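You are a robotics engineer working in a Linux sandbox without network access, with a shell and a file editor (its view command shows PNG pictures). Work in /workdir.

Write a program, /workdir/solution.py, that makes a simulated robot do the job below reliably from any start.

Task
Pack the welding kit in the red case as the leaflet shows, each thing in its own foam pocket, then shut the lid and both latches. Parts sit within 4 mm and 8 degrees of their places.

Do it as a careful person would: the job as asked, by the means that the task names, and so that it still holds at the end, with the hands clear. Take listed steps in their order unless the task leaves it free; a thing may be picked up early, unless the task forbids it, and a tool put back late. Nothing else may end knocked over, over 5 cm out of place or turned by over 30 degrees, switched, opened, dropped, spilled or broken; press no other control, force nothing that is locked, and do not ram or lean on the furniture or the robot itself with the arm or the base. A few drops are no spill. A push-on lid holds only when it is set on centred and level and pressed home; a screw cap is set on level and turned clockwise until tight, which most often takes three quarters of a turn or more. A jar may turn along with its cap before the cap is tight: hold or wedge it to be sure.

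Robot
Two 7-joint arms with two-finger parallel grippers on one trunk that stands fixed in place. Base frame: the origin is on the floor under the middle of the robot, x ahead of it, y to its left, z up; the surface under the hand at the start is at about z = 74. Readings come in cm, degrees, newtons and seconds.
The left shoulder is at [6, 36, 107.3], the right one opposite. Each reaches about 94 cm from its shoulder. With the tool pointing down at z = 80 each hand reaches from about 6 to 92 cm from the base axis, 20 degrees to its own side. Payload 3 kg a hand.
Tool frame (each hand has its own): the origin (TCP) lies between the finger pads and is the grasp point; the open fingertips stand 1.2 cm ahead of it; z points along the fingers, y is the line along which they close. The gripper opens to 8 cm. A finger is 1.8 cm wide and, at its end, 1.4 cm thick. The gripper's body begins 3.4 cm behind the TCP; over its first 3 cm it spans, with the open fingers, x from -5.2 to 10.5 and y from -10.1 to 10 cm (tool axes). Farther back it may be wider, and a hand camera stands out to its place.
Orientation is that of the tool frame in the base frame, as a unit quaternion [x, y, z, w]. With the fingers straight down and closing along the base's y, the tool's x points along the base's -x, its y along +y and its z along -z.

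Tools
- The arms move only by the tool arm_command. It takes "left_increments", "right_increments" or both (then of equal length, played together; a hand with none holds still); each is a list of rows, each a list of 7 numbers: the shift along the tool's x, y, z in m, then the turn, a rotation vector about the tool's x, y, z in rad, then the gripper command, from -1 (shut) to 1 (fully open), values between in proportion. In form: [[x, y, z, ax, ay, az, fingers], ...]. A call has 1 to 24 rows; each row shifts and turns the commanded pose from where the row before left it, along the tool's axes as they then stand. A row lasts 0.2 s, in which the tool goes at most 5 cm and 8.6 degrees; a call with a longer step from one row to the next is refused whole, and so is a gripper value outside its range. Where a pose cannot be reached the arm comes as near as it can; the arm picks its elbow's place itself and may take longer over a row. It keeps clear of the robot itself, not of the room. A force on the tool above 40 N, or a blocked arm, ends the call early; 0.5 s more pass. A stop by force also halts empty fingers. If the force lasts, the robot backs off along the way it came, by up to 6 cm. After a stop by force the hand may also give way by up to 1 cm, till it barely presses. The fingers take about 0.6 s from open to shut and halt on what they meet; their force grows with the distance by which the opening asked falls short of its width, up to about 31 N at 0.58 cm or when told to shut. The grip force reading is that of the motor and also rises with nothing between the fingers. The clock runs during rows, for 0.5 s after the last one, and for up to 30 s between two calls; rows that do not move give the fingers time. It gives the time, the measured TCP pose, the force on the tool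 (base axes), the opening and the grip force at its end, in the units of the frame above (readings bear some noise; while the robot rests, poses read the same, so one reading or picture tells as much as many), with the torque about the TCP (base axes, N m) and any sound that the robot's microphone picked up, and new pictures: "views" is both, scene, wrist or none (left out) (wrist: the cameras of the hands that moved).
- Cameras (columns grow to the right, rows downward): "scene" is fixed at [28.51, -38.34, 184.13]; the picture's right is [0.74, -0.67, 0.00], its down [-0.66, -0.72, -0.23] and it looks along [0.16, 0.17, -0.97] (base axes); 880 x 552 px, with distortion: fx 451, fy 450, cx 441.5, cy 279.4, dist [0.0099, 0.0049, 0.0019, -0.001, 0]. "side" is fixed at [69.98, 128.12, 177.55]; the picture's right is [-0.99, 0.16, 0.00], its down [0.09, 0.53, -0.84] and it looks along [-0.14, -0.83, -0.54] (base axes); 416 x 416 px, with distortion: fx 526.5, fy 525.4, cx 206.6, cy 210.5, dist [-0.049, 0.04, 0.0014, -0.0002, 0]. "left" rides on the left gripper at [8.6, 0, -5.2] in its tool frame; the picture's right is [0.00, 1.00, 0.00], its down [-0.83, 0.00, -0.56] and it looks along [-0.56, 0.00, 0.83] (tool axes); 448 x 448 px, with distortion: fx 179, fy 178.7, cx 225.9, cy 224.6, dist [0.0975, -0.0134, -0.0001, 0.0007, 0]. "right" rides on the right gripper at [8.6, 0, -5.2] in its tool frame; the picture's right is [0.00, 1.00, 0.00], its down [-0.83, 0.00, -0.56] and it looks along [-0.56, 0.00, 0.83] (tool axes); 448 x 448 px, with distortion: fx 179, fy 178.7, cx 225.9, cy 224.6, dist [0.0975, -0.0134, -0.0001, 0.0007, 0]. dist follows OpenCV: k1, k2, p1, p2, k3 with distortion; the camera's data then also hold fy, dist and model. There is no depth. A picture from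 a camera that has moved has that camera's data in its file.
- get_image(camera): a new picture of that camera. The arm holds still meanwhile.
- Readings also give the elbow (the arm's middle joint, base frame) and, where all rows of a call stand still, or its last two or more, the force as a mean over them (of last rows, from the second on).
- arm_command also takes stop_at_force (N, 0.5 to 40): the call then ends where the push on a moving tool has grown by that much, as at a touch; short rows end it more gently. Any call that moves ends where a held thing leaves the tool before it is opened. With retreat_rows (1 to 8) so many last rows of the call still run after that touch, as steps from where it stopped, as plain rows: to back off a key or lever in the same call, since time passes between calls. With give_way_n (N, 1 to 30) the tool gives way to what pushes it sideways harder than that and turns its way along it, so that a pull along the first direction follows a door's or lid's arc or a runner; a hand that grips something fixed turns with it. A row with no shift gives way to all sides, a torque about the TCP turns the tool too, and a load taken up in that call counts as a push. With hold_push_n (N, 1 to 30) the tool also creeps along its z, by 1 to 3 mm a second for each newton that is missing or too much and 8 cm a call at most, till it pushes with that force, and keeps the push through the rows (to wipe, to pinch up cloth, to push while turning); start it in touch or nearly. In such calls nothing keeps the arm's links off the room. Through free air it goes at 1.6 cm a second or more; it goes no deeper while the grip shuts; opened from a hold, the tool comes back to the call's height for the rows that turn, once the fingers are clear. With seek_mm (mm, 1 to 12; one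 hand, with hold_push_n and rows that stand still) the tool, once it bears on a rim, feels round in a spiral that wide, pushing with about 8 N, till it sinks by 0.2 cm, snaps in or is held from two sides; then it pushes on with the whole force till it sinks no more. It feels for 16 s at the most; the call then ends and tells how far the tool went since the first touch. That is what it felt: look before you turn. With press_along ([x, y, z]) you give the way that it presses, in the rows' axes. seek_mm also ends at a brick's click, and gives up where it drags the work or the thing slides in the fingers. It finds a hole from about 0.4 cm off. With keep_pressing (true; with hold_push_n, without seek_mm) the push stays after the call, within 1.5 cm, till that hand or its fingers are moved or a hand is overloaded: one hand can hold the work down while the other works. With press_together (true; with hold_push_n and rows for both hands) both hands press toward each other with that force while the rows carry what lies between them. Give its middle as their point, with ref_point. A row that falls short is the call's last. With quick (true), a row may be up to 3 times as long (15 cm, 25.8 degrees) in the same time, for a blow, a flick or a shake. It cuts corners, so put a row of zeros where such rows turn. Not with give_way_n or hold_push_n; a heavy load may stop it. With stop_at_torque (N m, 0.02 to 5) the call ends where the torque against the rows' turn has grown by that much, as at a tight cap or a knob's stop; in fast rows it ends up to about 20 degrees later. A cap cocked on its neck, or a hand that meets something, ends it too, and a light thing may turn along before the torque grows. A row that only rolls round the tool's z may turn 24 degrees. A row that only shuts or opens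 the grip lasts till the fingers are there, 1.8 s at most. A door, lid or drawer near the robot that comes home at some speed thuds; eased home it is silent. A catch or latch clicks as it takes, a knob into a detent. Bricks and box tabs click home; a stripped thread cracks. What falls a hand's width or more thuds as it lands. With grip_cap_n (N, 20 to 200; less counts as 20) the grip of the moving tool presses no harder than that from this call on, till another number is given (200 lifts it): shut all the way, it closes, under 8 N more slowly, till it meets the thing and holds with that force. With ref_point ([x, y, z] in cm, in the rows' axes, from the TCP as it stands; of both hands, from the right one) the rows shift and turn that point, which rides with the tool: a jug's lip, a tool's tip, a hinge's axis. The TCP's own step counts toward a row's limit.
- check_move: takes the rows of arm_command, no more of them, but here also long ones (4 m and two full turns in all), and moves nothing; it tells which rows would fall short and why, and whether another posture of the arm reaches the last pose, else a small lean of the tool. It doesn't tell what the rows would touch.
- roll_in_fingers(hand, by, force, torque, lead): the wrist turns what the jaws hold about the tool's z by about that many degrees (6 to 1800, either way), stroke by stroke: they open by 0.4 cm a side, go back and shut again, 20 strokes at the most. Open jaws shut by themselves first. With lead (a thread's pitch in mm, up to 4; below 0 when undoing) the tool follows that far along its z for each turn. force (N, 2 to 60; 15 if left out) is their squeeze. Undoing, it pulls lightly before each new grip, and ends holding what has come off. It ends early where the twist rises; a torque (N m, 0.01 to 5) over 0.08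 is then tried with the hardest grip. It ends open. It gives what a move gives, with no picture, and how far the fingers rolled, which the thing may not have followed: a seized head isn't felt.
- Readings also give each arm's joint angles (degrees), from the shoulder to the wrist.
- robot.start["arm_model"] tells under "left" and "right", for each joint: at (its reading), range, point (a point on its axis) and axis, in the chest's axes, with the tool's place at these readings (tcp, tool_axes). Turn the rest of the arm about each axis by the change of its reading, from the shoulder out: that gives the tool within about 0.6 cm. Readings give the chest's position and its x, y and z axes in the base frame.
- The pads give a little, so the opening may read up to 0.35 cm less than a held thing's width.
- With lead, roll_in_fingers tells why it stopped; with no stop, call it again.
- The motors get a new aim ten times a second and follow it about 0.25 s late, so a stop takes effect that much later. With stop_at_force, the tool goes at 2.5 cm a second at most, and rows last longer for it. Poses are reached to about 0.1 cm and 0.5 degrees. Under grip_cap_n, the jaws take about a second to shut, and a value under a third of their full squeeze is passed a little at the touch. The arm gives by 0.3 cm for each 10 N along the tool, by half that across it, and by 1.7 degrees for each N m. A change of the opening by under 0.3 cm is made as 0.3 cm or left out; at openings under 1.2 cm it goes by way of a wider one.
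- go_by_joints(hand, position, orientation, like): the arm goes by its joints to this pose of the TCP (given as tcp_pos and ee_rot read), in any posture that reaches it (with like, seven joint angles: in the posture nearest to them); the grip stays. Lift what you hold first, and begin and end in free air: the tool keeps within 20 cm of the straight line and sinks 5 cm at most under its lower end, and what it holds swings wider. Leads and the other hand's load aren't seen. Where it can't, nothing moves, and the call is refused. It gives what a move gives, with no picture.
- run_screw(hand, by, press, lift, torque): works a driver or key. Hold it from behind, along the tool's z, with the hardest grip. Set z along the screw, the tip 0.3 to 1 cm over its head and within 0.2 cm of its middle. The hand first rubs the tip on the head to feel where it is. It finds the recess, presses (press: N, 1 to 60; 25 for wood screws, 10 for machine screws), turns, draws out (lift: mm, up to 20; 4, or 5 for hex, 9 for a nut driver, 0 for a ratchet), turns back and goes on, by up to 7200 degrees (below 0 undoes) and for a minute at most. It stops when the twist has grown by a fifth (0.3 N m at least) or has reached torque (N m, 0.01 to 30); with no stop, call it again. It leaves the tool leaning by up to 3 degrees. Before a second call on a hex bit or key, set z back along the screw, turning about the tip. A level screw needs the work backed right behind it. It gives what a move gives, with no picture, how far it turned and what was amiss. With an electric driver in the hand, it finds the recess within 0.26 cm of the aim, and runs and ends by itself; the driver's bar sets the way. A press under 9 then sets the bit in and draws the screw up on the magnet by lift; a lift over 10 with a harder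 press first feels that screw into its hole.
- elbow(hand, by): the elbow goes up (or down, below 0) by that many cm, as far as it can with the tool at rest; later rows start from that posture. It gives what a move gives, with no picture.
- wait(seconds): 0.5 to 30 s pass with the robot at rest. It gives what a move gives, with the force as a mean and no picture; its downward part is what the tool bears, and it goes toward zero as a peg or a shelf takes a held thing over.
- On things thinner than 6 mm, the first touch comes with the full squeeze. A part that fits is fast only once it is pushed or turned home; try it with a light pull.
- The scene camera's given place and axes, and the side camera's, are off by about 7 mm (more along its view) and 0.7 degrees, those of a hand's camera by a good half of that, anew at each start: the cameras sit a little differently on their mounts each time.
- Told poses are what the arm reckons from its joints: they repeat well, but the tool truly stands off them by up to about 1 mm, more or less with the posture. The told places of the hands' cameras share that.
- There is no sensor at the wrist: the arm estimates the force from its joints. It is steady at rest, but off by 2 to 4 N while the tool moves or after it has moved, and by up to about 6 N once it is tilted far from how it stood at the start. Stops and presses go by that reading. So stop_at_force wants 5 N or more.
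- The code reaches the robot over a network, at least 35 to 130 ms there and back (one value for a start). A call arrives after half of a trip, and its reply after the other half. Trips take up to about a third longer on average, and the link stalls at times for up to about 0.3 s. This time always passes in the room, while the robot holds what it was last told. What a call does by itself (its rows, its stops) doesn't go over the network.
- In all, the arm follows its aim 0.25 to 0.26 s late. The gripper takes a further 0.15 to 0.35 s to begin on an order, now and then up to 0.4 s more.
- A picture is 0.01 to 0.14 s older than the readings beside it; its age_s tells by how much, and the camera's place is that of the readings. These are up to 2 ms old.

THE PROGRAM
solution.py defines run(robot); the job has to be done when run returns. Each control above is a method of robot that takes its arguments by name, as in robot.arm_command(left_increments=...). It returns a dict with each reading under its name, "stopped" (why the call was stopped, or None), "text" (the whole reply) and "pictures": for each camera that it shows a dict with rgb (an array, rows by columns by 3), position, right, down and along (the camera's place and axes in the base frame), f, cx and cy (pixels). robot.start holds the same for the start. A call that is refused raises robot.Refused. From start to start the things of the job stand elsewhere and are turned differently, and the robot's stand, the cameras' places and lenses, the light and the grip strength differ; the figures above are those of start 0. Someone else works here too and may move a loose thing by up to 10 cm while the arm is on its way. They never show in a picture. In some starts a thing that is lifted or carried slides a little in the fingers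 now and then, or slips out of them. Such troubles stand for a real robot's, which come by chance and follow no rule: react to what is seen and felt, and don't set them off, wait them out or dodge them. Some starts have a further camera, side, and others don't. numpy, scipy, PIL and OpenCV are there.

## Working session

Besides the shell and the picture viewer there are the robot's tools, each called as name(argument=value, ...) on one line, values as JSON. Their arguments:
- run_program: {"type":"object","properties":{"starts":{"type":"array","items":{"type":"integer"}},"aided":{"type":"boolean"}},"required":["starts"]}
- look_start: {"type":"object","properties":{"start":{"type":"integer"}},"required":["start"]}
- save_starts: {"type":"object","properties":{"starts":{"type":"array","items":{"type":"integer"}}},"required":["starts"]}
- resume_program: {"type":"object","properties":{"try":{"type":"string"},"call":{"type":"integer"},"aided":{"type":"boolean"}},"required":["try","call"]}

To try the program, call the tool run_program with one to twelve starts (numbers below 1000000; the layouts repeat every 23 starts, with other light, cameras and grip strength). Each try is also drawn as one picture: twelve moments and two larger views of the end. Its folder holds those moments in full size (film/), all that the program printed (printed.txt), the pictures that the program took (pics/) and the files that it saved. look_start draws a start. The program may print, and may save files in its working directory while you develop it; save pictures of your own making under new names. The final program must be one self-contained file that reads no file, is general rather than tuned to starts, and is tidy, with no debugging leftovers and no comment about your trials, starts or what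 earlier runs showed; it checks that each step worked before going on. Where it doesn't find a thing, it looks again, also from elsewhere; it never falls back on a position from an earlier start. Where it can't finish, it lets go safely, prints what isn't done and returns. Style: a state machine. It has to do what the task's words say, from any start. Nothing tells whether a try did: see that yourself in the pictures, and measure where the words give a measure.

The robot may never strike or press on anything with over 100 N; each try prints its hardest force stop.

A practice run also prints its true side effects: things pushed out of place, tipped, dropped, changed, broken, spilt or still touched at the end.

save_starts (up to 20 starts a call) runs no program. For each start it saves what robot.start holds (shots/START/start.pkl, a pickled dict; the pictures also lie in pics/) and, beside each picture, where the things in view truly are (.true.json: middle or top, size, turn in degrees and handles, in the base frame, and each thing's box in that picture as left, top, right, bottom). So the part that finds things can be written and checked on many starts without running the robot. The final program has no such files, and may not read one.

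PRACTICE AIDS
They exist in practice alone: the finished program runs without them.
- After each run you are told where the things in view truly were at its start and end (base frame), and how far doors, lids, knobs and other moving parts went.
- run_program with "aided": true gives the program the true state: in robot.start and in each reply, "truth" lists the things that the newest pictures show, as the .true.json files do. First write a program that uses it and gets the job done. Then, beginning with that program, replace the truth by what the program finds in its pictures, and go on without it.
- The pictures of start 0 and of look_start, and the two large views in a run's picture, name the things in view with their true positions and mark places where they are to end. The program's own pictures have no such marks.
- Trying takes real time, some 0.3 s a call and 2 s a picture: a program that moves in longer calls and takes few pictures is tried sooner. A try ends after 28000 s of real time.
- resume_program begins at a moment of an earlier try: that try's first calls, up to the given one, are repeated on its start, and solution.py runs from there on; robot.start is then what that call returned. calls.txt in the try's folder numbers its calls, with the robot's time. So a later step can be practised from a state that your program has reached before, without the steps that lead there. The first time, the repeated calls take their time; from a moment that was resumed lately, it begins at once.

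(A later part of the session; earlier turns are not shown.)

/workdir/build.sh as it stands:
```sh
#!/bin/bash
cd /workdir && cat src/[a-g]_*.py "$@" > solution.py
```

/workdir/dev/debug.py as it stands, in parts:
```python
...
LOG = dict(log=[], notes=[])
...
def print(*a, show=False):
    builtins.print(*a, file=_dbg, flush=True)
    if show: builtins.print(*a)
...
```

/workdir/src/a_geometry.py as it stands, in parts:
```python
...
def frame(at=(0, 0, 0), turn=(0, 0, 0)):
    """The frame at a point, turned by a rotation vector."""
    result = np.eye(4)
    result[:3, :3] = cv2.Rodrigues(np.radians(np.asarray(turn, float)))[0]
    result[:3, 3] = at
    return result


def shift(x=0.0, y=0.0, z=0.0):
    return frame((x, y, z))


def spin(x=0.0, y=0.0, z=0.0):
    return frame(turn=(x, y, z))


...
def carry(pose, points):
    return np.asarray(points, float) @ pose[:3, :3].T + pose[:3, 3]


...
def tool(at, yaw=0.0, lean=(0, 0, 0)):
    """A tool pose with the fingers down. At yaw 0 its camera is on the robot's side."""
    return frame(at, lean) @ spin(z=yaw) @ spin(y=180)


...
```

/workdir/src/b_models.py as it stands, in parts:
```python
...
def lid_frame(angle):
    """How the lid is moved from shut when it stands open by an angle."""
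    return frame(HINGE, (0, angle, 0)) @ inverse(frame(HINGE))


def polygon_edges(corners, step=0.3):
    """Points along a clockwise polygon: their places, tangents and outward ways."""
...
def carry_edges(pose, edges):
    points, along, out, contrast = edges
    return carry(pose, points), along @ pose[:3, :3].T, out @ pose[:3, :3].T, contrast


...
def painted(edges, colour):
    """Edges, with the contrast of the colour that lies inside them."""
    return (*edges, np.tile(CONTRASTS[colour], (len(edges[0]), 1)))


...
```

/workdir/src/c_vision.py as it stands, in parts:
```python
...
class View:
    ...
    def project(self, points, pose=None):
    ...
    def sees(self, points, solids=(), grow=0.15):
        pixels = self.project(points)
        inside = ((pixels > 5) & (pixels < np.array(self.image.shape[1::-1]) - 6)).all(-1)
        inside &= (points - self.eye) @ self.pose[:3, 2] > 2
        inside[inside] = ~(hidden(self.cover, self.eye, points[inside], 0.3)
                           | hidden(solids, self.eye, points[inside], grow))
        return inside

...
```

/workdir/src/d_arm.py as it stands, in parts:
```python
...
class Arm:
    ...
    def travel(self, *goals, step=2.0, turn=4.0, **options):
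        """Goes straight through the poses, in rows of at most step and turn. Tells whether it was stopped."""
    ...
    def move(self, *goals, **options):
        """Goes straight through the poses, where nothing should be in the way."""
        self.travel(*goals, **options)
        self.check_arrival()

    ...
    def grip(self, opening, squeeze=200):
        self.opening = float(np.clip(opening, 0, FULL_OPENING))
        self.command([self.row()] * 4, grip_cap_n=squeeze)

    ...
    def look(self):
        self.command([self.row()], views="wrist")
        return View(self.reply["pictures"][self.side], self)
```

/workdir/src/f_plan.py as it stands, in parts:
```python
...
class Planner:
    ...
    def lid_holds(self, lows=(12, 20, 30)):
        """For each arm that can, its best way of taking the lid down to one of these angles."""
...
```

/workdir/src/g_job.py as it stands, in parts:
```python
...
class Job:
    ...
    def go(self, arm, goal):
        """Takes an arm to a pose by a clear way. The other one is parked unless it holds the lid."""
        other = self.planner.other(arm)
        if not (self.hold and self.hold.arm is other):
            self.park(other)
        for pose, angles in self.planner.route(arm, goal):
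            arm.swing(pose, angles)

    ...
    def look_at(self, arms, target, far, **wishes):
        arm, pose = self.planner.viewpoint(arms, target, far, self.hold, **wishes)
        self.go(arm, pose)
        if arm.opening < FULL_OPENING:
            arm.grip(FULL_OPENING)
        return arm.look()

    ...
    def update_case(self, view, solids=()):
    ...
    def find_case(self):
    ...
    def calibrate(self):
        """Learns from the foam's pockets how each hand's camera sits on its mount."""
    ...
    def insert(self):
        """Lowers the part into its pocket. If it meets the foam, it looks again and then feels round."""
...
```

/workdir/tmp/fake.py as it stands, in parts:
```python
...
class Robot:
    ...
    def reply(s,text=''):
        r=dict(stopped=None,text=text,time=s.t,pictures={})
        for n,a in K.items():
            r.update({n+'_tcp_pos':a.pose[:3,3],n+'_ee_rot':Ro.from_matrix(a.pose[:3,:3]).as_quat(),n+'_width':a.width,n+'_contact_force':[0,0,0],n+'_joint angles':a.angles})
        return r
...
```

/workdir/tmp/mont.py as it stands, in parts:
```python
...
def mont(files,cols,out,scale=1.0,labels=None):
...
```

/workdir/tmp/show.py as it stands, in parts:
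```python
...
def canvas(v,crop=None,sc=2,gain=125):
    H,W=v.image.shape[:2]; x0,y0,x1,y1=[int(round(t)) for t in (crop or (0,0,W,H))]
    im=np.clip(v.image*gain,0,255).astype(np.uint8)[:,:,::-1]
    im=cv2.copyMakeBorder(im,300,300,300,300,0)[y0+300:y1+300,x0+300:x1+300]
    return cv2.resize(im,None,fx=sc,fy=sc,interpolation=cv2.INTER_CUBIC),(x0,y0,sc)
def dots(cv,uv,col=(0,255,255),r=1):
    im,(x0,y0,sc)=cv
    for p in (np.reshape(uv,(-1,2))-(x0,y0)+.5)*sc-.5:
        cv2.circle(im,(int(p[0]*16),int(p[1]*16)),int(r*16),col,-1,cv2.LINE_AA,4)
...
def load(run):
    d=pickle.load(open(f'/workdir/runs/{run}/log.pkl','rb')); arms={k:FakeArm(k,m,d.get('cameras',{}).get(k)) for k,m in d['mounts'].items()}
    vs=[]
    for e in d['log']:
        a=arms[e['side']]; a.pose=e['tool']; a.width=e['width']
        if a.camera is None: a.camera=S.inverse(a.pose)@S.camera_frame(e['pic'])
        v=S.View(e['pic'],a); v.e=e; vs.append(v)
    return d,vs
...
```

```bash
cd /workdir/runs; for r in 020_start0 020_start5; do echo == $r; grep -m1 CHOOSE $r/debug.txt; grep -v -e ' case 0.9' -e ' case 1.0' $r/debug.txt | cut -c1-150 | grep -v 'CHOOSE wood' | sed -n 6,48p; done; grep -m1 CHOOSE 020_start12/debug.txt
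```

```text
== 020_start0
[257s cpu40 call128] CHOOSE welder(-2,-37,179) woodenblo(-11,38,0) tapemeasu(-15,-24,-109) standfoot(12,24,150) key(21,-28,10) marker(5,-26,112) coupler(0,42) coupler(2,25) largecupd(19,43) mediumnos(-16,26) largenose(-9,27) smallcupd(8,32) bolt(-14,41) bolt(3,32) bolt(-18,11) standfoot(16,15,70)
[66s cpu8 call33] SURVEY 
[257s cpu40 call128] CHOOSE welder(-2,-37,179) woodenblo(-11,38,0) tapemeasu(-15,-24,-109) standfoot(12,24,150) key(21,-28,10) marker(5,-26,112) coupl
[257s cpu40 call128] INSPECT welder [ -1.7 -36.7] right yaw-91 slant0 skew0 open7.4 lid12 direct 
   #34 inspect 0.84 n193 d[ 0.02 -0.01 -0.  ] r[ 0.  -0.   0.1] z73.99
[264s cpu40 call132] PICK welder [ -1.7 -36.7] right yaw-91 slant0 skew0 open7.4 lid12 direct 
   #35 hover 0.48 n361 d[ 0.   -0.01 -0.01] r[ 0. -0.  0.] z73.98
   #35 last 0.11 n171 d[ 0.23  0.34 -0.  ] r[ 0.  -0.  -1.1] z73.98
[268s cpu40 call135] INSPECT welder [ -1.7 -36.7] right yaw-91 slant0 skew0 open7.4 lid12 direct 
   #36 inspect 0.24 n191 d[-1.23 -1.52  0.  ] r[ 0. -0.  1.] z73.99
   #37 inspect 0.19 n183 d[-0.82 -1.24  0.  ] r[-0.  -0.   4.7] z73.99
[274s cpu47 call140] INSPECT welder [ -7.3 -38.5] right yaw-93 slant0 skew0 open7.4 lid12 direct 
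   #38 inspect 0.83 n119 d[0.05 0.09 0.  ] r[ 0.  -0.   0.1] z73.94
[288s cpu47 call143] PICK welder [ -7.3 -38.4] right yaw-93 slant0 skew0 open7.4 lid12 direct 
   #39 hover 0.79 n277 d[-0.   -0.03  0.05] r[-0.  -0.1 -0.2] z74.00
   #39 last 0.74 n159 d[ 0.   -0.03 -0.  ] r[ 0. -0.  0.] z73.99
   #40 load 0.75 n94 d[ 0.01  0.05 -0.01] r[ 0.2 -0.  -0.1]
[308s cpu48 call152] INSERT 
   #41 load 0.75 n94 d[0. 0. 0.] r[ 0. -0.  0.]
      call168 arm_command [] stopped in row 2 (right hand): the force on the tool changed by as much as was asked; the commanded pose now lies on the 
   down d[ 0.03 -0.    0.02] r[0.2 0.  0.1] F[-0.7 -0.5 -3.5] w6.14 q[ 27.  25.   1. 134.  -2.  20.  29.] (True, np.float64(0.0))
[346s cpu48 call170] CHECK 
   #42 check 0.85 n121 d[0.05 0.02 0.02] r[ 0.3 -0.2  0.2] z74.60
[347s cpu48 call171] CHOOSE 
[347s cpu49 call171] INSPECT small cup die [ 8.  31.8] left yaw6 slant0 skew0 open4.4 lid105.0 direct 
   #43 inspect 1.00 n84 d[ 0.02  0.02 -0.  ] r[ 0.  -0.   1.9] z74.02
[358s cpu50 call177] PICK small cup die [ 8.  31.9] left yaw8 slant0 skew0 open4.4 lid105.0 direct 
   #44 hover 0.92 n202 d[-0.   -0.01 -0.03] r[-0. -0. -0.] z73.98
   #44 last 0.88 n118 d[ 0.   -0.02 -0.  ] r[ 0.  -0.   2.1] z73.98
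   #45 load 0.85 n82 d[ 0.02  0.04 -0.02] r[-0.  0. -0.]
[369s cpu50 call184] INSERT 
   #46 load 0.83 n82 d[ 0. -0. -0.] r[0. 0. 0.]
      call190 arm_command [] stopped in row 2 (left hand): the force on the tool changed by as much as was asked; the commanded pose now lies on the r
   down d[ 0.05  0.   -0.01] r[ 0. -0.  0.] F[ 1.7 -1.   3.9] w3.12 q[ 48.  30.  -1. 127.   2.  23. 105.] (True, np.float64(0.0))
[385s cpu50 call192] CHECK 
   #47 check 0.82 n79 d[ 0.   -0.01 -0.05] r[-0.1  1.8  0. ] z74.55
[386s cpu50 call193] CHOOSE 
[386s cpu50 call193] SEARCH 
[408s cpu58 call208] SEARCH 
   no look (24, -16) no camera gets a view of that place
[594s cpu74 call302] SEARCH 
   no look (24, -16) no camera gets a view of that place
      call343 arm_command [] stopped in row 11 (right hand): the held thing left the tool; the commanded pose is now the measured one
SEARCH: the right arm did not get through (stopped in row 11 (right hand): the held thing left the tool; the commanded pose is now the measured one)
== 020_start5
[229s cpu41 call116] CHOOSE welder(-3,-34,-180) woodenblo(-11,39,0) standfoot(3,39,18) key(18,-25,-82) coupler(15,33) coupler(-4,23) smallnose(-11,26) mediumcup(6,33) mediumnos(7,26) largenose(22,35) bolt(-16,29) bolt(-16,37) bolt(-10,47) standfoot(19,18,174) marker(27,-9,-145)
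[54s cpu8 call31] SURVEY 
[229s cpu41 call116] CHOOSE welder(-3,-34,-180) woodenblo(-11,39,0) standfoot(3,39,18) key(18,-25,-82) coupler(15,33) coupler(-4,23) smallnose(-11,26)
[229s cpu41 call116] INSPECT welder [ -3.5 -34.1] right yaw-90 slant0 skew0 open7.4 lid12 direct 
   #34 inspect 0.83 n133 d[ 0.   -0.01 -0.  ] r[-0.  0.  0.] z74.02
[238s cpu41 call119] PICK welder [ -3.5 -34.1] right yaw-90 slant0 skew0 open7.4 lid12 direct 
   #35 hover 0.83 n303 d[ 0.01  0.01 -0.06] r[ 0.  -0.1  0. ] z73.97
   #35 last 0.84 n168 d[ 0.01  0.   -0.  ] r[ 0.  -0.1  0. ] z73.96
   #36 load 0.74 n84 d[0.02 0.05 0.02] r[ 0.2 -0.   0.2]
[251s cpu42 call126] INSERT 
   #37 load 0.59 n84 d[ 0. -0. -0.] r[ 0. -0.  0.]
      call141 arm_command [] stopped in row 2 (right hand): the force on the tool changed by as much as was asked; the commanded pose now lies on the 
   down d[-0.02 -0.02  0.01] r[ 0.1 -0.1  0.2] F[ 0.1 -0.3 -3.8] w6.14 q[ 36.  31.   1. 123.  -1.  26.  38.] (True, np.float64(0.0))
[290s cpu43 call143] CHECK 
   #38 check 0.87 n128 d[ 0.03 -0.01  0.01] r[ 0.1 -0.4  0.2] z74.58
[291s cpu44 call144] CHOOSE 
[291s cpu44 call144] SEARCH 
   no look (24, -16) no camera gets a view of that place
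[472s cpu66 call243] SEARCH 
   no look (24, -16) no camera gets a view of that place
      call281 go_by_joints ['heard: thud'] stopped (right hand): the held thing left the tool; the commanded pose is now the measured one
SEARCH: the left arm did not get through (stopped (right hand): the held thing left the tool; the commanded pose is now the measured one)
[559s cpu76 call281] RECOVER 
RECOVER: the latch is not between the fingers
[563s cpu76 call284] RECOVER 
[575s cpu76 call292] SEARCH 
   no look (24, -16) no camera gets a view of that place
[780s cpu98 call394] SEARCH 
   no look (24, -16) no camera gets a view of that place
      call499 arm_command ['heard: thud'] stopped in row 15 (right hand): the held thing left the tool; the commanded pose is now the measured one
SEARCH: the right arm did not get through (stopped in row 15 (right hand): the held thing left the tool; the commanded pose is now the measured one)
[987s cpu120 call499] RECOVER 
[1003s cpu121 call508] SEARCH 
   no look (24, -16) no camera gets a view of that place
[1225s cpu138 call623] SEARCH 
   no look (24, -16) no camera gets a view of that place
      call667 go_by_joints ['heard: click'] None
   no look (24, -16) no camera gets a view of that place
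      call744 arm_command ['heard: thud'] stopped in row 12 (left hand): the held thing left the tool; the commanded pose is now the measured one
SEARCH: the left arm did not get through (stopped in row 12 (left hand): the held thing left the tool; the commanded pose is now the measured one)
[1469s cpu156 call744] RECOVER 
[1486s cpu157 call754] SEARCH 
      call764 arm_command [] stopped in row 24 (right hand): the held thing left the tool; the commanded pose is now the measured one
SEARCH: the right arm did not get through (stopped in row 24 (right hand): the held thing left the tool; the commanded pose is now the measured one)
[231s cpu41 call116] CHOOSE welder(1,-36,177) woodenblo(-10,39,0) tapemeasu(-18,-16,-111) standfoot(8,29,117) standfoot(17,36,83) marker(9,-24,-104) coupler(22,46) coupler(7,44) smallnose(0,36) smallcupd(0,27) mediumnos(-17,24) largecupd(-18,6) largenose(-17,32) bolt(5,36) bolt(-17,42) bolt(-7,25) key(20,-8,46)
```

```bash
cd /workdir; cat tmp/show.py; cat tmp/t13.py; cat tmp/mont.py
```

```text
import sys,pickle,numpy as np,cv2,itertools
sys.path.insert(0,'/workdir'); sys.path.insert(0,'/workdir/tmp')
import solution as S
from mont import mont
def canvas(v,crop=None,sc=2,gain=125):
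    H,W=v.image.shape[:2]; x0,y0,x1,y1=[int(round(t)) for t in (crop or (0,0,W,H))]
    im=np.clip(v.image*gain,0,255).astype(np.uint8)[:,:,::-1]
    im=cv2.copyMakeBorder(im,300,300,300,300,0)[y0+300:y1+300,x0+300:x1+300]
    return cv2.resize(im,None,fx=sc,fy=sc,interpolation=cv2.INTER_CUBIC),(x0,y0,sc)
def dots(cv,uv,col=(0,255,255),r=1):
    im,(x0,y0,sc)=cv
    for p in (np.reshape(uv,(-1,2))-(x0,y0)+.5)*sc-.5:
        cv2.circle(im,(int(p[0]*16),int(p[1]*16)),int(r*16),col,-1,cv2.LINE_AA,4)
def outl(cv,v,solids,step=.5,col=(0,255,255),r=.8):
    for s in solids:
        p=s.outline(v.eye,step)[0]
        if len(p):
            ok=(p-v.eye)@v.pose[:3,2]>1; dots(cv,v.project(p[ok]),col,r)
class FakeArm:
    def __init__(s,side,mount,camera): s.side=side; s.mount=mount; s.camera=camera
def load(run):
    d=pickle.load(open(f'/workdir/runs/{run}/log.pkl','rb')); arms={k:FakeArm(k,m,d.get('cameras',{}).get(k)) for k,m in d['mounts'].items()}
    vs=[]
    for e in d['log']:
        a=arms[e['side']]; a.pose=e['tool']; a.width=e['width']
        if a.camera is None: a.camera=S.inverse(a.pose)@S.camera_frame(e['pic'])
        v=S.View(e['pic'],a); v.e=e; vs.append(v)
    return d,vs
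def overlay(v,kind,pose,size=420,gain=125,pad=12,solids=()):
    e=kind.edges(S.carry(S.inverse(pose),v.eye)); P=S.carry(pose,e[0]); ok=v.sees(P,solids)
    if not ok.any(): return np.zeros((size,size,3),np.uint8)
    P=P[ok]; uv=v.project(P); f,a,c=v.edges(P,e[1][ok]@pose[:3,:3].T,e[2][ok]@pose[:3,:3].T,e[3][ok],1.5)
    m=(uv.min(0)+uv.max(0))/2; h=round(np.ptp(uv,axis=0).max()/2+pad); m=m.round(); cv=canvas(v,(m[0]-h,m[1]-h,m[0]+h,m[1]+h),size/2/h,gain)
    good=c*np.clip(2-np.abs(((f-uv)*a).sum(1))/.5,0,1)>.5
    dots(cv,uv[good],(255,255,0),1); dots(cv,uv[~good],(0,0,255),1); return cv[0][:size,:size]
import sys; sys.path.insert(0,'/workdir/tmp')
from show import *
import time
np.set_printoptions(suppress=True,precision=2,linewidth=170)
d,vs=load('013_start12'); sc=S.Scene(S.level(d['case'],S.FOAM_TOP))
for grp in (vs[1:7],vs[7:13]):
    arm=grp[0].arm; arm.mount=np.eye(4)
    for k in range(1,7):
        f=sc.fit_case(grp[:k],(8,6,4,3,2,1.5),arm); sc.case=f.pose
    print(f.agreement,f.pose[:3,3],S.heading(f.pose),arm.mount[:3,3],S.turn_of(arm.mount))
sc.bench=S.level(sc.case,S.FOAM_TOP)
t=time.time(); sc.detect(vs[13:26]); print(time.time()-t)
truth={(t['name'],tuple(t['centre'])):t for v in vs[:26] for t in v.e['truth'] or []}
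for p in sc.loose:
    tt=min(truth.values(),key=lambda t:np.linalg.norm(np.array(t['centre'][:2])-p.pose[:2,3]))
    print(p.kind.name,S.carry(S.inverse(sc.bench),p.pose[:3,3]),tt['name'],p.pose[:2,3]-tt['centre'][:2])
print([(t['name'],S.carry(S.inverse(sc.bench),t['centre']).round()) for t in truth.values()])
top=S.TopView(vs[13:26],sc.bench,1.3,S.moved(sc.bench,S.FURNITURE)+S.moved(sc.case,S.TRAY+S.moved(S.lid_frame(105),S.LID)))
im=np.clip(np.exp(top.light)*110,0,255).astype(np.uint8)*top.seen
cv2.imwrite('tmp/a.png',cv2.resize(im.T[::-1,::-1],None,fx=2,fy=2))
import sys,cv2,numpy as np
def mont(files,cols,out,scale=1.0,labels=None):
    ims=[cv2.imread(f) if isinstance(f,str) else f for f in files]
    ims=[cv2.resize(i,None,fx=scale,fy=scale,interpolation=cv2.INTER_CUBIC if scale>1 else cv2.INTER_AREA) for i in ims]
    h=max(i.shape[0] for i in ims); w=max(i.shape[1] for i in ims)
    rows=(len(ims)+cols-1)//cols
    M=np.zeros((rows*h,cols*w,3),np.uint8)
    for k,i in enumerate(ims):
        r,c=divmod(k,cols); M[r*h:r*h+i.shape[0],c*w:c*w+i.shape[1]]=i
        if labels: cv2.putText(M,str(labels[k]),(c*w+4,r*h+16),0,0.5,(0,255,255),1)
    cv2.imwrite(out,M)
```

```bash
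cd /workdir/runs; ls 020_start5 020_start5/film | head -30; ls 020_start5/pics | wc -l; sed -n '262,284p' 020_start5/calls.txt | cut -c1-200; echo; sed -n '335,346p' 020_start0/calls.txt | cut -c1-200; echo;  sed -n '318,333p' 020_start12/calls.txt | cut -c1-200
```

```text
020_start5:
calls.txt
debug.txt
film
film.png
log.pkl
pics
printed.txt
solution.py

020_start5/film:
00_0s.png
01_51s.png
02_87s.png
03_164s.png
04_262s.png
05_367s.png
06_566s.png
07_738s.png
08_912s.png
09_1126s.png
10_1320s.png
11_1563s.png
314
262 517.8 s go_by_joints
263 519.3 s go_by_joints
264 520.8 s go_by_joints
265 521.5 s arm_command
266 523.4 s arm_command
267 524.4 s go_by_joints
268 525.9 s go_by_joints
269 528.0 s arm_command
270 530.4 s arm_command
271 531.4 s arm_command
272 536.8 s arm_command
273 540.3 s arm_command
274 542.9 s go_by_joints
275 544.6 s go_by_joints
276 546.3 s go_by_joints
277 548.8 s arm_command
278 549.6 s arm_command
279 551.9 s go_by_joints
280 553.4 s arm_command
281 558.8 s go_by_joints
282 560.3 s go_by_joints
283 561.7 s go_by_joints
284 562.7 s arm_command

335 662.8 s arm_command
336 664.1 s go_by_joints
337 665.5 s go_by_joints
338 666.3 s arm_command
339 670.7 s go_by_joints
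340 672.2 s go_by_joints
341 673.9 s go_by_joints
342 679.2 s arm_command
343 682.7 s arm_command
344 684.8 s arm_command
345 686.2 s arm_command
346 688.2 s arm_command

318 612.2 s go_by_joints
319 613.9 s go_by_joints
320 616.2 s go_by_joints
321 618.0 s arm_command
322 618.8 s arm_command
323 621.1 s go_by_joints
324 622.6 s arm_command
325 627.1 s go_by_joints
326 629.0 s go_by_joints
327 634.4 s arm_command
328 637.8 s arm_command
329 640.1 s arm_command
330 641.3 s arm_command
331 642.8 s go_by_joints
332 644.5 s arm_command
333 646.5 s arm_command
```

View /workdir/runs/020_start5/film.png

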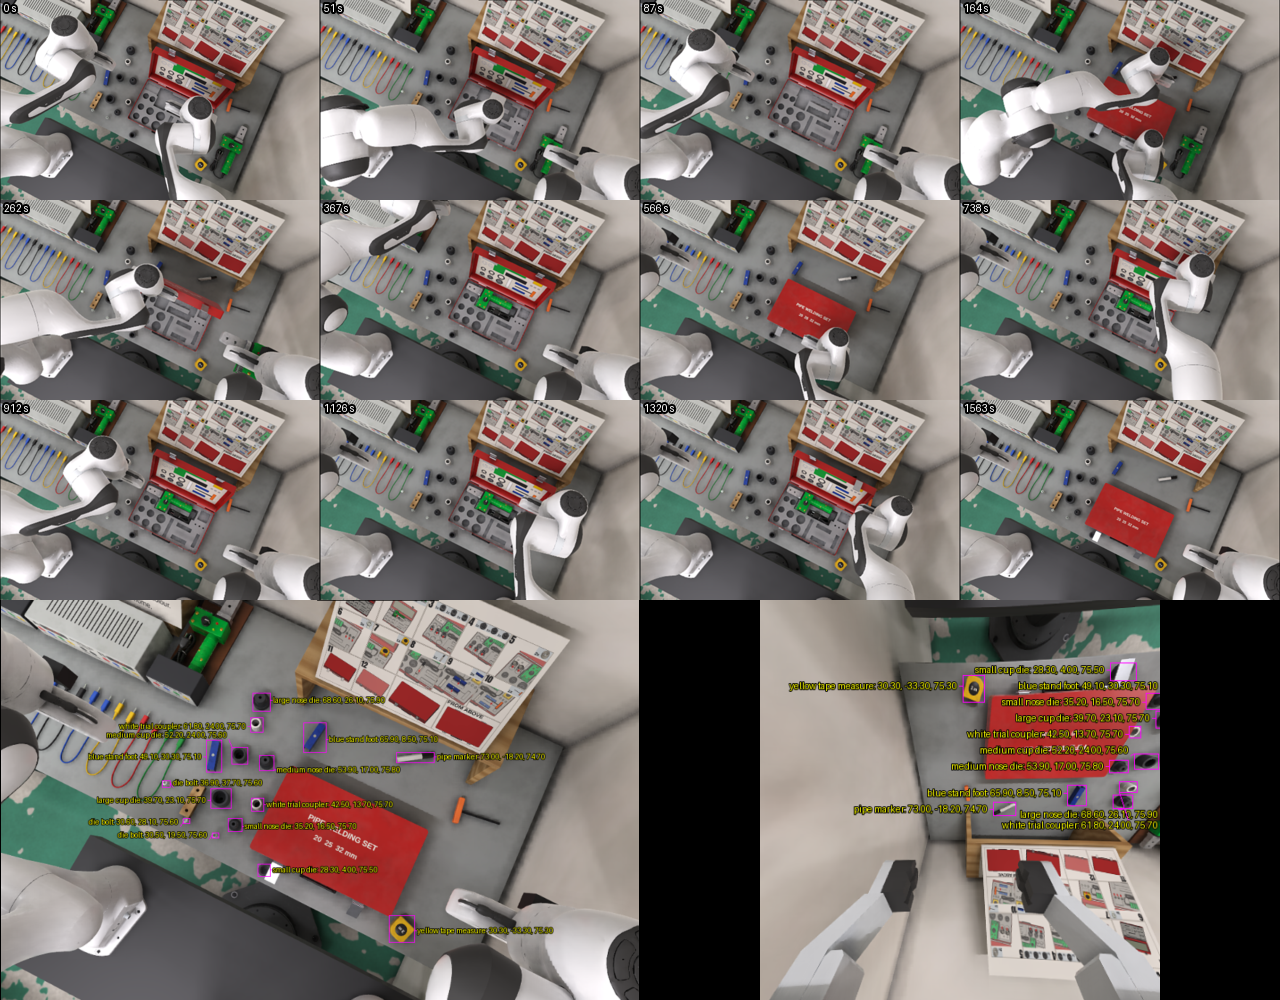

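```bash
cd /workdir; python3 - <<'E'
import sys,glob,cv2; sys.path.insert(0,'tmp')
from mont import mont
fs=sorted(glob.glob('runs/020_start5/film/*.png'))
ims=[cv2.imread(f) for f in fs]; print(ims[0].shape)
mont([i[120:420,380:760] for i in [ims[k] for k in (2,5,8,9,10,11)]],3,'tmp/a.png',1.3,[fs[k][-10:] for k in (2,5,8,9,10,11)])
E
```

```text
(400, 640, 3)
```

View /workdir/tmp/a.png

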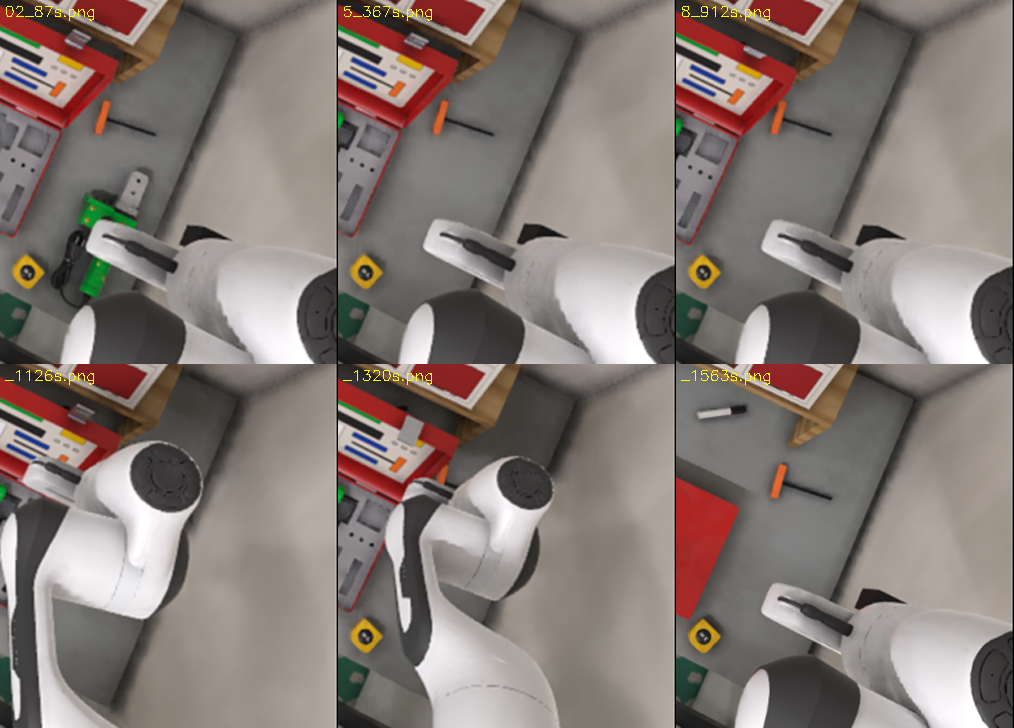

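```bash
cd /workdir
cat > dev/k6.py <<'E'

def script(s):
    s.find_case(); s.calibrate(); R, L = s.arms; sc = s.scene
    def pose(latch, angle, fold, tilt):
        at = carry(lid_frame(angle) @ frame((-12.8, latch, 3.1), (0, -fold, 0)), (-3.7, 0, -0.7))
        return sc.case @ tool(at) @ spin(y=tilt)
    def run_path(arm, latch, keys, f0, t0):
        for a, b in zip(keys, keys[1:]):
            n = int(max(abs(a[0] - b[0]), abs(a[1] - b[1]) / 2) / 2.5) + 2
            st = arm.travel(*[pose(latch, *k) for k in np.linspace(a, b, n)], step=1.5); arm.look()
            print('  ', len(LOG['log']) - 1, np.round(b), 'F', arm.force - f0, 'T', np.array(arm.reply[arm.side + '_ft_torque']) - t0, 'w', arm.width, st)
            if st: return False
        return True
    holds = s.planner.lid_holds()
    for hold, folded in zip(holds, (0, 45)):
        arm, latch, (tl, to) = hold.arm, hold.latch, hold.tilts; fold = 0
        for cycle in range(3 if not folded else 4):
            print('CYCLE', arm.side, latch, hold.tilts, folded)
            s.update_case(s.look_at([arm], carry(sc.case, (-3, latch / 2, 0)), 18))
            pinch = pose(latch, 105, fold, to); arm.grip(5.5); s.go(arm, pinch @ shift(z=-4)); arm.move(pinch, stop_at_force=10)
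            arm.look(); f0 = arm.force.copy(); t0 = np.array(arm.reply[arm.side + '_ft_torque']); print('   open pic', len(LOG['log']) - 1)
            arm.grip(0, 20)
            mid = (tl + to) / 2
            ok = run_path(arm, latch, [(105, fold, to), (105, fold, to), (60, 0, mid), (12, 0, tl)], f0, t0)
            fold = folded
            ok = ok and run_path(arm, latch, [(12, 0, tl), (57, fold, tl if fold else mid), (80, fold, mid if fold else (mid + to) / 2), (104, fold, to)], f0, t0)
            arm.grip(5.5); arm.look(); arm.move(arm.aim @ shift(z=-5))
            if not ok: break
E
./build.sh dev/debug.py dev/k6.py
```

```text
(no output)
```

run_program(starts=[5], aided=true)

```text
start 5: the program ran to its end; ended at 361 s after 203 calls; force stops 0; side effects: none; picture: runs/021_start5/film.png
truly, at the start (base frame, cm): finished welder with tied flex middle [42.9, -43.0, 76.9], turned -180.0 degrees; small cup die middle [28.3, 4.0, 75.5], turned -32.0 degrees; small nose die middle [35.2, 16.5, 75.7], turned -155.0 degrees; medium cup die middle [52.2, 24.0, 75.6], turned 24.0 degrees; medium nose die middle [53.9, 17.0, 75.8], turned 155.0 degrees; large cup die middle [39.7, 23.1, 75.7], turned -109.0 degrees; large nose die middle [68.6, 26.1, 75.9], turned 161.0 degrees; die bolt middle [30.6, 28.1, 75.6], turned -33.0 degrees; die bolt middle [36.9, 37.7, 75.6], turned -172.0 degrees; die bolt middle [30.5, 19.5, 75.6], turned 98.0 degrees; white trial coupler middle [61.8, 24.0, 75.7], turned 60.0 degrees; white trial coupler middle [42.5, 13.7, 75.7], turned -9.0 degrees; blue stand foot middle [65.9, 8.5, 75.1], turned -6.0 degrees; blue stand foot middle [49.1, 30.3, 75.1], turned -162.0 degrees; yellow tape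 measure middle [30.3, -33.3, 75.3], turned 71.0 degrees; pipe marker middle [73.0, -18.2, 74.7], turned -145.0 degrees
truly, at the end (base frame, cm): finished welder with tied flex middle [42.9, -43.0, 76.9], turned -180.0 degrees; small cup die middle [28.3, 4.0, 75.5], turned -32.0 degrees; small nose die middle [35.2, 16.5, 75.7], turned -155.0 degrees; medium cup die middle [52.2, 24.0, 75.6], turned 24.0 degrees; medium nose die middle [53.9, 17.0, 75.8], turned 155.0 degrees; large cup die middle [39.7, 23.1, 75.7], turned -109.0 degrees; large nose die middle [68.6, 26.1, 75.9], turned 161.0 degrees; die bolt middle [30.6, 28.1, 75.6], turned -33.0 degrees; die bolt middle [36.9, 37.7, 75.6], turned -172.0 degrees; die bolt middle [30.5, 19.5, 75.6], turned 98.0 degrees; white trial coupler middle [61.8, 24.0, 75.7], turned 60.0 degrees; white trial coupler middle [42.5, 13.7, 75.7], turned -9.0 degrees; blue stand foot middle [65.9, 8.5, 75.1], turned -6.0 degrees; blue stand foot middle [49.1, 30.3, 75.1], turned -162.0 degrees; yellow tape measure middle [30.3, -33.3, 75.3], turned 71.0 degrees; pipe marker middle [73.0, -18.2, 74.7], turned -145.0 degrees
```

```bash
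cd /workdir; cut -c1-130 runs/021_start5/debug.txt
```

```text
   #0 spot 0.87 n1080 d[-0.47 -0.57  0.87] r[ 0.1 -0.   0.1] z77.05
   #6 calibrate 0.98 n5007 d[0. 0. 0.] r[0. 0. 0.] z76.18
   #12 calibrate 0.98 n5352 d[0. 0. 0.] r[0. 0. 0.] z76.18
CYCLE right -11.0 (15, -10) 0
   #13 case 1.00 n719 d[ 0.04  0.05 -0.03] r[ 0.  -0.   0.2] z76.15
   open pic 14
   15 [105   0 -10] F [-0.3 -0.8  0.2] T [ 0.3  -0.06  0.21] w 2.99 False
   16 [60.  0.  2.] F [-1.4  1.9  0.4] T [ 0.04 -0.16 -0.09] w 2.99 False
   17 [12  0 15] F [ 3.4  3.1 -5.4] T [ 0.13 -0.04 -0.03] w 2.99 False
   18 [57.  0.  2.] F [ 0.4  1.6 -7.2] T [-0.27  0.06 -0.06] w 2.99 False
   19 [80.  0. -4.] F [-0.5  0.7 -6.9] T [-0.25 -0.18 -0.32] w 2.99 False
   20 [104   0 -10] F [-5.  0. -3.] T [-0.15 -0.24 -0.22] w 2.99 False
CYCLE right -11.0 (15, -10) 0
   #22 case 0.99 n727 d[ 0.02 -0.07  0.01] r[0.  0.  0.1] z76.16
   open pic 23
   24 [105   0 -10] F [ 0.9 -0.1  0.3] T [0.13 0.07 0.1 ] w 2.99 False
   25 [60.  0.  2.] F [ 1.7  2.  -2.4] T [ 0.48 -0.01 -0.24] w 2.99 False
   26 [12  0 15] F [ 8.2  0.9 -3.6] T [ 0.01  0.13 -0.38] w 2.99 False
   27 [57.  0.  2.] F [ 1.2 -4.1 -2.5] T [ 0.29  0.25 -0.48] w 2.99 False
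   28 [80.  0. -4.] F [ 1.3 -6.2 -2.5] T [ 0.22  0.12 -0.55] w 2.97 False
   29 [104   0 -10] F [-3.4 -6.   2.8] T [ 0.25  0.06 -0.22] w 2.97 False
CYCLE right -11.0 (15, -10) 0
   #31 case 0.99 n719 d[-0.22 -0.16 -0.02] r[ 0. -0.  0.] z76.14
   open pic 32
   33 [105   0 -10] F [ 0.  -0.5 -0.3] T [0.18 0.02 0.2 ] w 2.99 False
   34 [60.  0.  2.] F [ 2.6  3.8 -6.6] T [-0.04 -0.09  0.14] w 2.99 False
   35 [12  0 15] F [ 5.2  2.1 -4.9] T [ 0.07  0.13 -0.06] w 2.99 False
   36 [57.  0.  2.] F [-1.5 -3.3 -0.5] T [-0.29  0.06 -0.09] w 2.94 False
   37 [80.  0. -4.] F [-0.6 -6.8 -0.4] T [-0.18  0.16  0.24] w 2.94 False
   38 [104   0 -10] F [-3.  -5.6  3.1] T [-0.42  0.05  0.08] w 2.97 False
CYCLE left 11.0 (0, -10) 45
   #40 case 0.99 n765 d[-0.41 -0.37  0.02] r[-0.1  0.  -0.4] z76.17
   open pic 41
   42 [105   0 -10] F [ 0.6  3.  -0.8] T [ 0.08 -0.1  -0.1 ] w 2.99 False
   43 [60.  0. -5.] F [-2.5  2.9  4.7] T [ 0.07 -0.26 -0.02] w 2.99 False
   44 [12  0  0] F [ 3.4  3.7 -2.4] T [ 0.08 -0.01 -0.17] w 2.99 False
   45 [57 45  0] F [-5.3  2.5  4.6] T [ 0.19 -0.43 -0.18] w 2.99 False
   46 [80. 45. -5.] F [-0.7  0.8 -4.5] T [ 0.23 -0.17 -0.21] w 2.99 False
   47 [104  45 -10] F [-1.9  0.3 -5.6] T [-0.07  0.13 -0.19] w 2.99 False
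CYCLE left 11.0 (0, -10) 45
   #49 case 0.98 n798 d[ 0.1  -0.04 -0.03] r[-0.1  0.  -0.2] z76.14
   open pic 50
   51 [105  45 -10] F [-1.3  1.8  0. ] T [ 0.12  0.12 -0.04] w 2.99 False
   52 [60.  0. -5.] F [-3.7  1.7  5. ] T [-0.11 -0.2  -0.09] w 2.99 False
   53 [12  0  0] F [ 4.3 -1.1 -4.2] T [ 0.03 -0.32  0.07] w 2.99 False
   54 [57 45  0] F [-4.6  0.9  1.9] T [ 0.33 -0.36  0.05] w 2.99 False
   55 [80. 45. -5.] F [ 0.8  1.2 -5.5] T [ 0.21 -0.01  0.08] w 2.99 False
   56 [104  45 -10] F [-0.5  0.9 -7.8] T [ 0.05 -0.23  0.02] w 2.99 False
CYCLE left 11.0 (0, -10) 45
   #58 case 0.99 n791 d[ 0.01 -0.04 -0.  ] r[ 0. -0.  0.] z76.14
   open pic 59
   60 [105  45 -10] F [-0.1  2.7  0.9] T [ 0.    0.01 -0.01] w 2.99 False
   61 [60.  0. -5.] F [-1.3  3.2  3.8] T [0.1 0.  0.1] w 2.99 False
   62 [12  0  0] F [ 3.8  2.8 -2.8] T [ 0.2  -0.15 -0.03] w 2.99 False
   63 [57 45  0] F [-2.8  3.5  4.7] T [0.27 0.08 0.03] w 2.99 False
   64 [80. 45. -5.] F [ 0.4  3.3 -5.1] T [0.14 0.13 0.  ] w 2.99 False
   65 [104  45 -10] F [ 0.2 -0.1 -1.7] T [-0.01  0.06 -0.02] w 2.99 False
CYCLE left 11.0 (0, -10) 45
   #67 case 0.98 n800 d[ 0.06 -0.05  0.01] r[ 0.   0.  -0.3] z76.15
   open pic 68
   69 [105  45 -10] F [-0.1  2.7  0. ] T [ 0.12 -0.06  0.08] w 2.99 False
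   70 [60.  0. -5.] F [-0.9  3.8  3.1] T [-0.09 -0.09 -0.06] w 2.99 False
   71 [12  0  0] F [ 3.5  3.7 -2.1] T [-0.1   0.01 -0.14] w 2.99 False
   72 [57 45  0] F [-4.2  3.8  3.2] T [ 0.27 -0.32 -0.05] w 2.99 False
   73 [80. 45. -5.] F [ 0.6  2.7 -4.8] T [-0.27 -0.08 -0.28] w 2.99 False
   74 [104  45 -10] F [-0.8  1.6 -5.9] T [-0.26  0.02 -0.18] w 2.99 False
mounts [(array([-0.21, -0.12,  1.13]), array([ 0.11, -0.43, -0.08])), (array([ 0.18, -0.17, -0.26]), array([ 0.29, -0.13,  0.25]))
```

```bash
cd /workdir; python3 - <<'E'
import sys; sys.path.insert(0,'tmp')
from show import *
d,vs=load('021_start5')
def c(k): 
    v=vs[k]; u=v.project(v.tool[:3,3]); return canvas(v,(u[0]-60,u[1]-65,u[0]+60,u[1]+45),1.5)[0]
rows=[[14,15,16,17,18,19,20,21],[23,24,25,26,27,28,29,30],[32,33,34,35,36,37,38,39],[41,42,43,44,45,46,47,48],[50,51,52,53,54,55,56,57],[68,69,70,71,72,73,74,75]]
ks=sum(rows,[]); mont([c(k) for k in ks],8,'tmp/a.png',1,ks)
E
```

```text
(no output)
```

View /workdir/tmp/a.png

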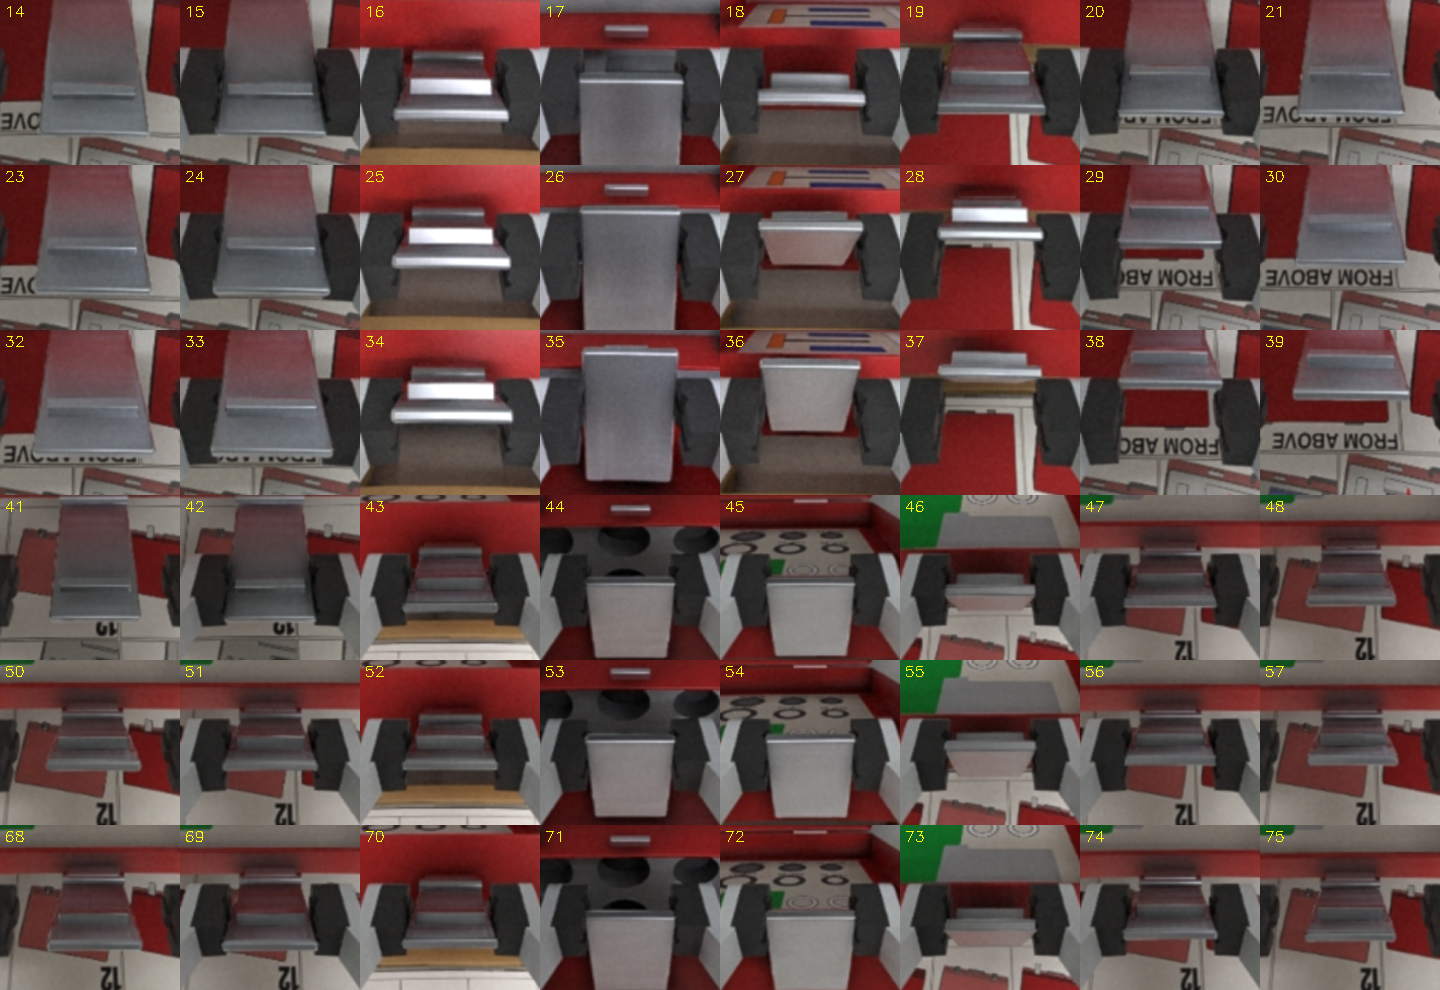

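```bash
cd /workdir
cat > tmp/t40.py <<'E'
import sys; sys.path.insert(0,'/workdir/tmp')
from show import *
np.set_printoptions(suppress=True,precision=2,linewidth=170)
d,vs=load('021_start5')
cases={n:p for n,w,p,*_ in d['notes'] if w=='case'}
def edges(L=4.45,w=1.55):
    return S.painted(S.polygon_edges([(-1,w),(-1,-w),(-L,-w),(-L,w)],0.15),'metal')
def ff(latch,fold,h=(-12.8,3.1)): return S.frame((h[0],latch,h[1]),(0,-8-fold,0))
ims=[]
for k in (14,23,32,41,50,59,68):
    v=vs[k]; case=cases[k-1]; latch=-11 if k<40 else 11
    E=edges(); keep=E[0][:,0]<-1.01; E=[c[keep] for c in E]
    sc=[]
    for fold in range(-6,91,2):
        P,A,O,C=S.carry_edges(case@S.lid_frame(105)@ff(latch,fold),E); f,a,c=v.edges(P,A,O,C,2)
        sc.append((c*v.sees(P)).mean())
    b=np.argmax(sc)*2-6; print(k,b,np.round(sc,1)*10)
    cv=canvas(v,(160,160,290,330),2.2); P=S.carry(case@S.lid_frame(105)@ff(latch,b),E[0]); dots(cv,v.project(P)); ims.append(cv[0])
mont(ims,4,'tmp/a.png')
E
python3 tmp/t40.py | tr -d '.' 
```

```text
14 58 [7 6 7 6 5 7 4 5 5 5 4 5 5 4 3 5 5 4 5 4 4 4 3 3 3 2 3 2 3 3 4 5 9 5 6 6 3 5 3 2 4 6 4 4 3 3 2 2 1]
23 -2 [8 9 9 8 7 8 7 7 6 6 4 5 5 4 3 4 3 4 5 5 5 3 3 4 3 4 3 4 3 3 5 3 7 6 7 6 4 4 4 3 5 5 3 5 3 3 3 2 2]
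32 2 [7 8 8 8 9 8 9 8 7 7 6 6 4 4 4 3 4 3 4 5 5 5 4 3 3 3 3 3 4 4 4 6 7 7 7 7 3 4 3 3 5 6 3 4 2 2 3 2 2]
41 56 [7 8 7 8 7 7 7 5 4 6 6 6 5 4 4 4 4 4 5 3 3 2 3 2 2 2 3 3 2 5 7 9 8 9 6 5 3 4 2 1 4 4 3 5 5 5 3 2 2]
50 48 [ 3  3  4  4  4  4  4  5  5  4  4  5  6  4  4  4  4  3  4  3  4  4  5  5  6  6  6 10  9  9  8  6  6  6  6  6  6  1  3  4  4  5
  4  5  4  8  5  7  4]
59 46 [3 4 4 4 4 4 4 4 5 3 5 5 5 3 3 3 4 4 4 4 5 6 6 6 5 8 9 9 8 7 6 6 6 6 4 6 6 3 3 4 5 5 5 6 4 6 3 5 4]
68 44 [4 4 4 4 4 4 4 5 5 6 6 6 6 6 4 4 4 4 5 5 5 5 5 6 8 8 6 7 7 6 7 6 7 6 5 6 6 6 3 4 4 5 6 4 3 6 3 6 4]
```

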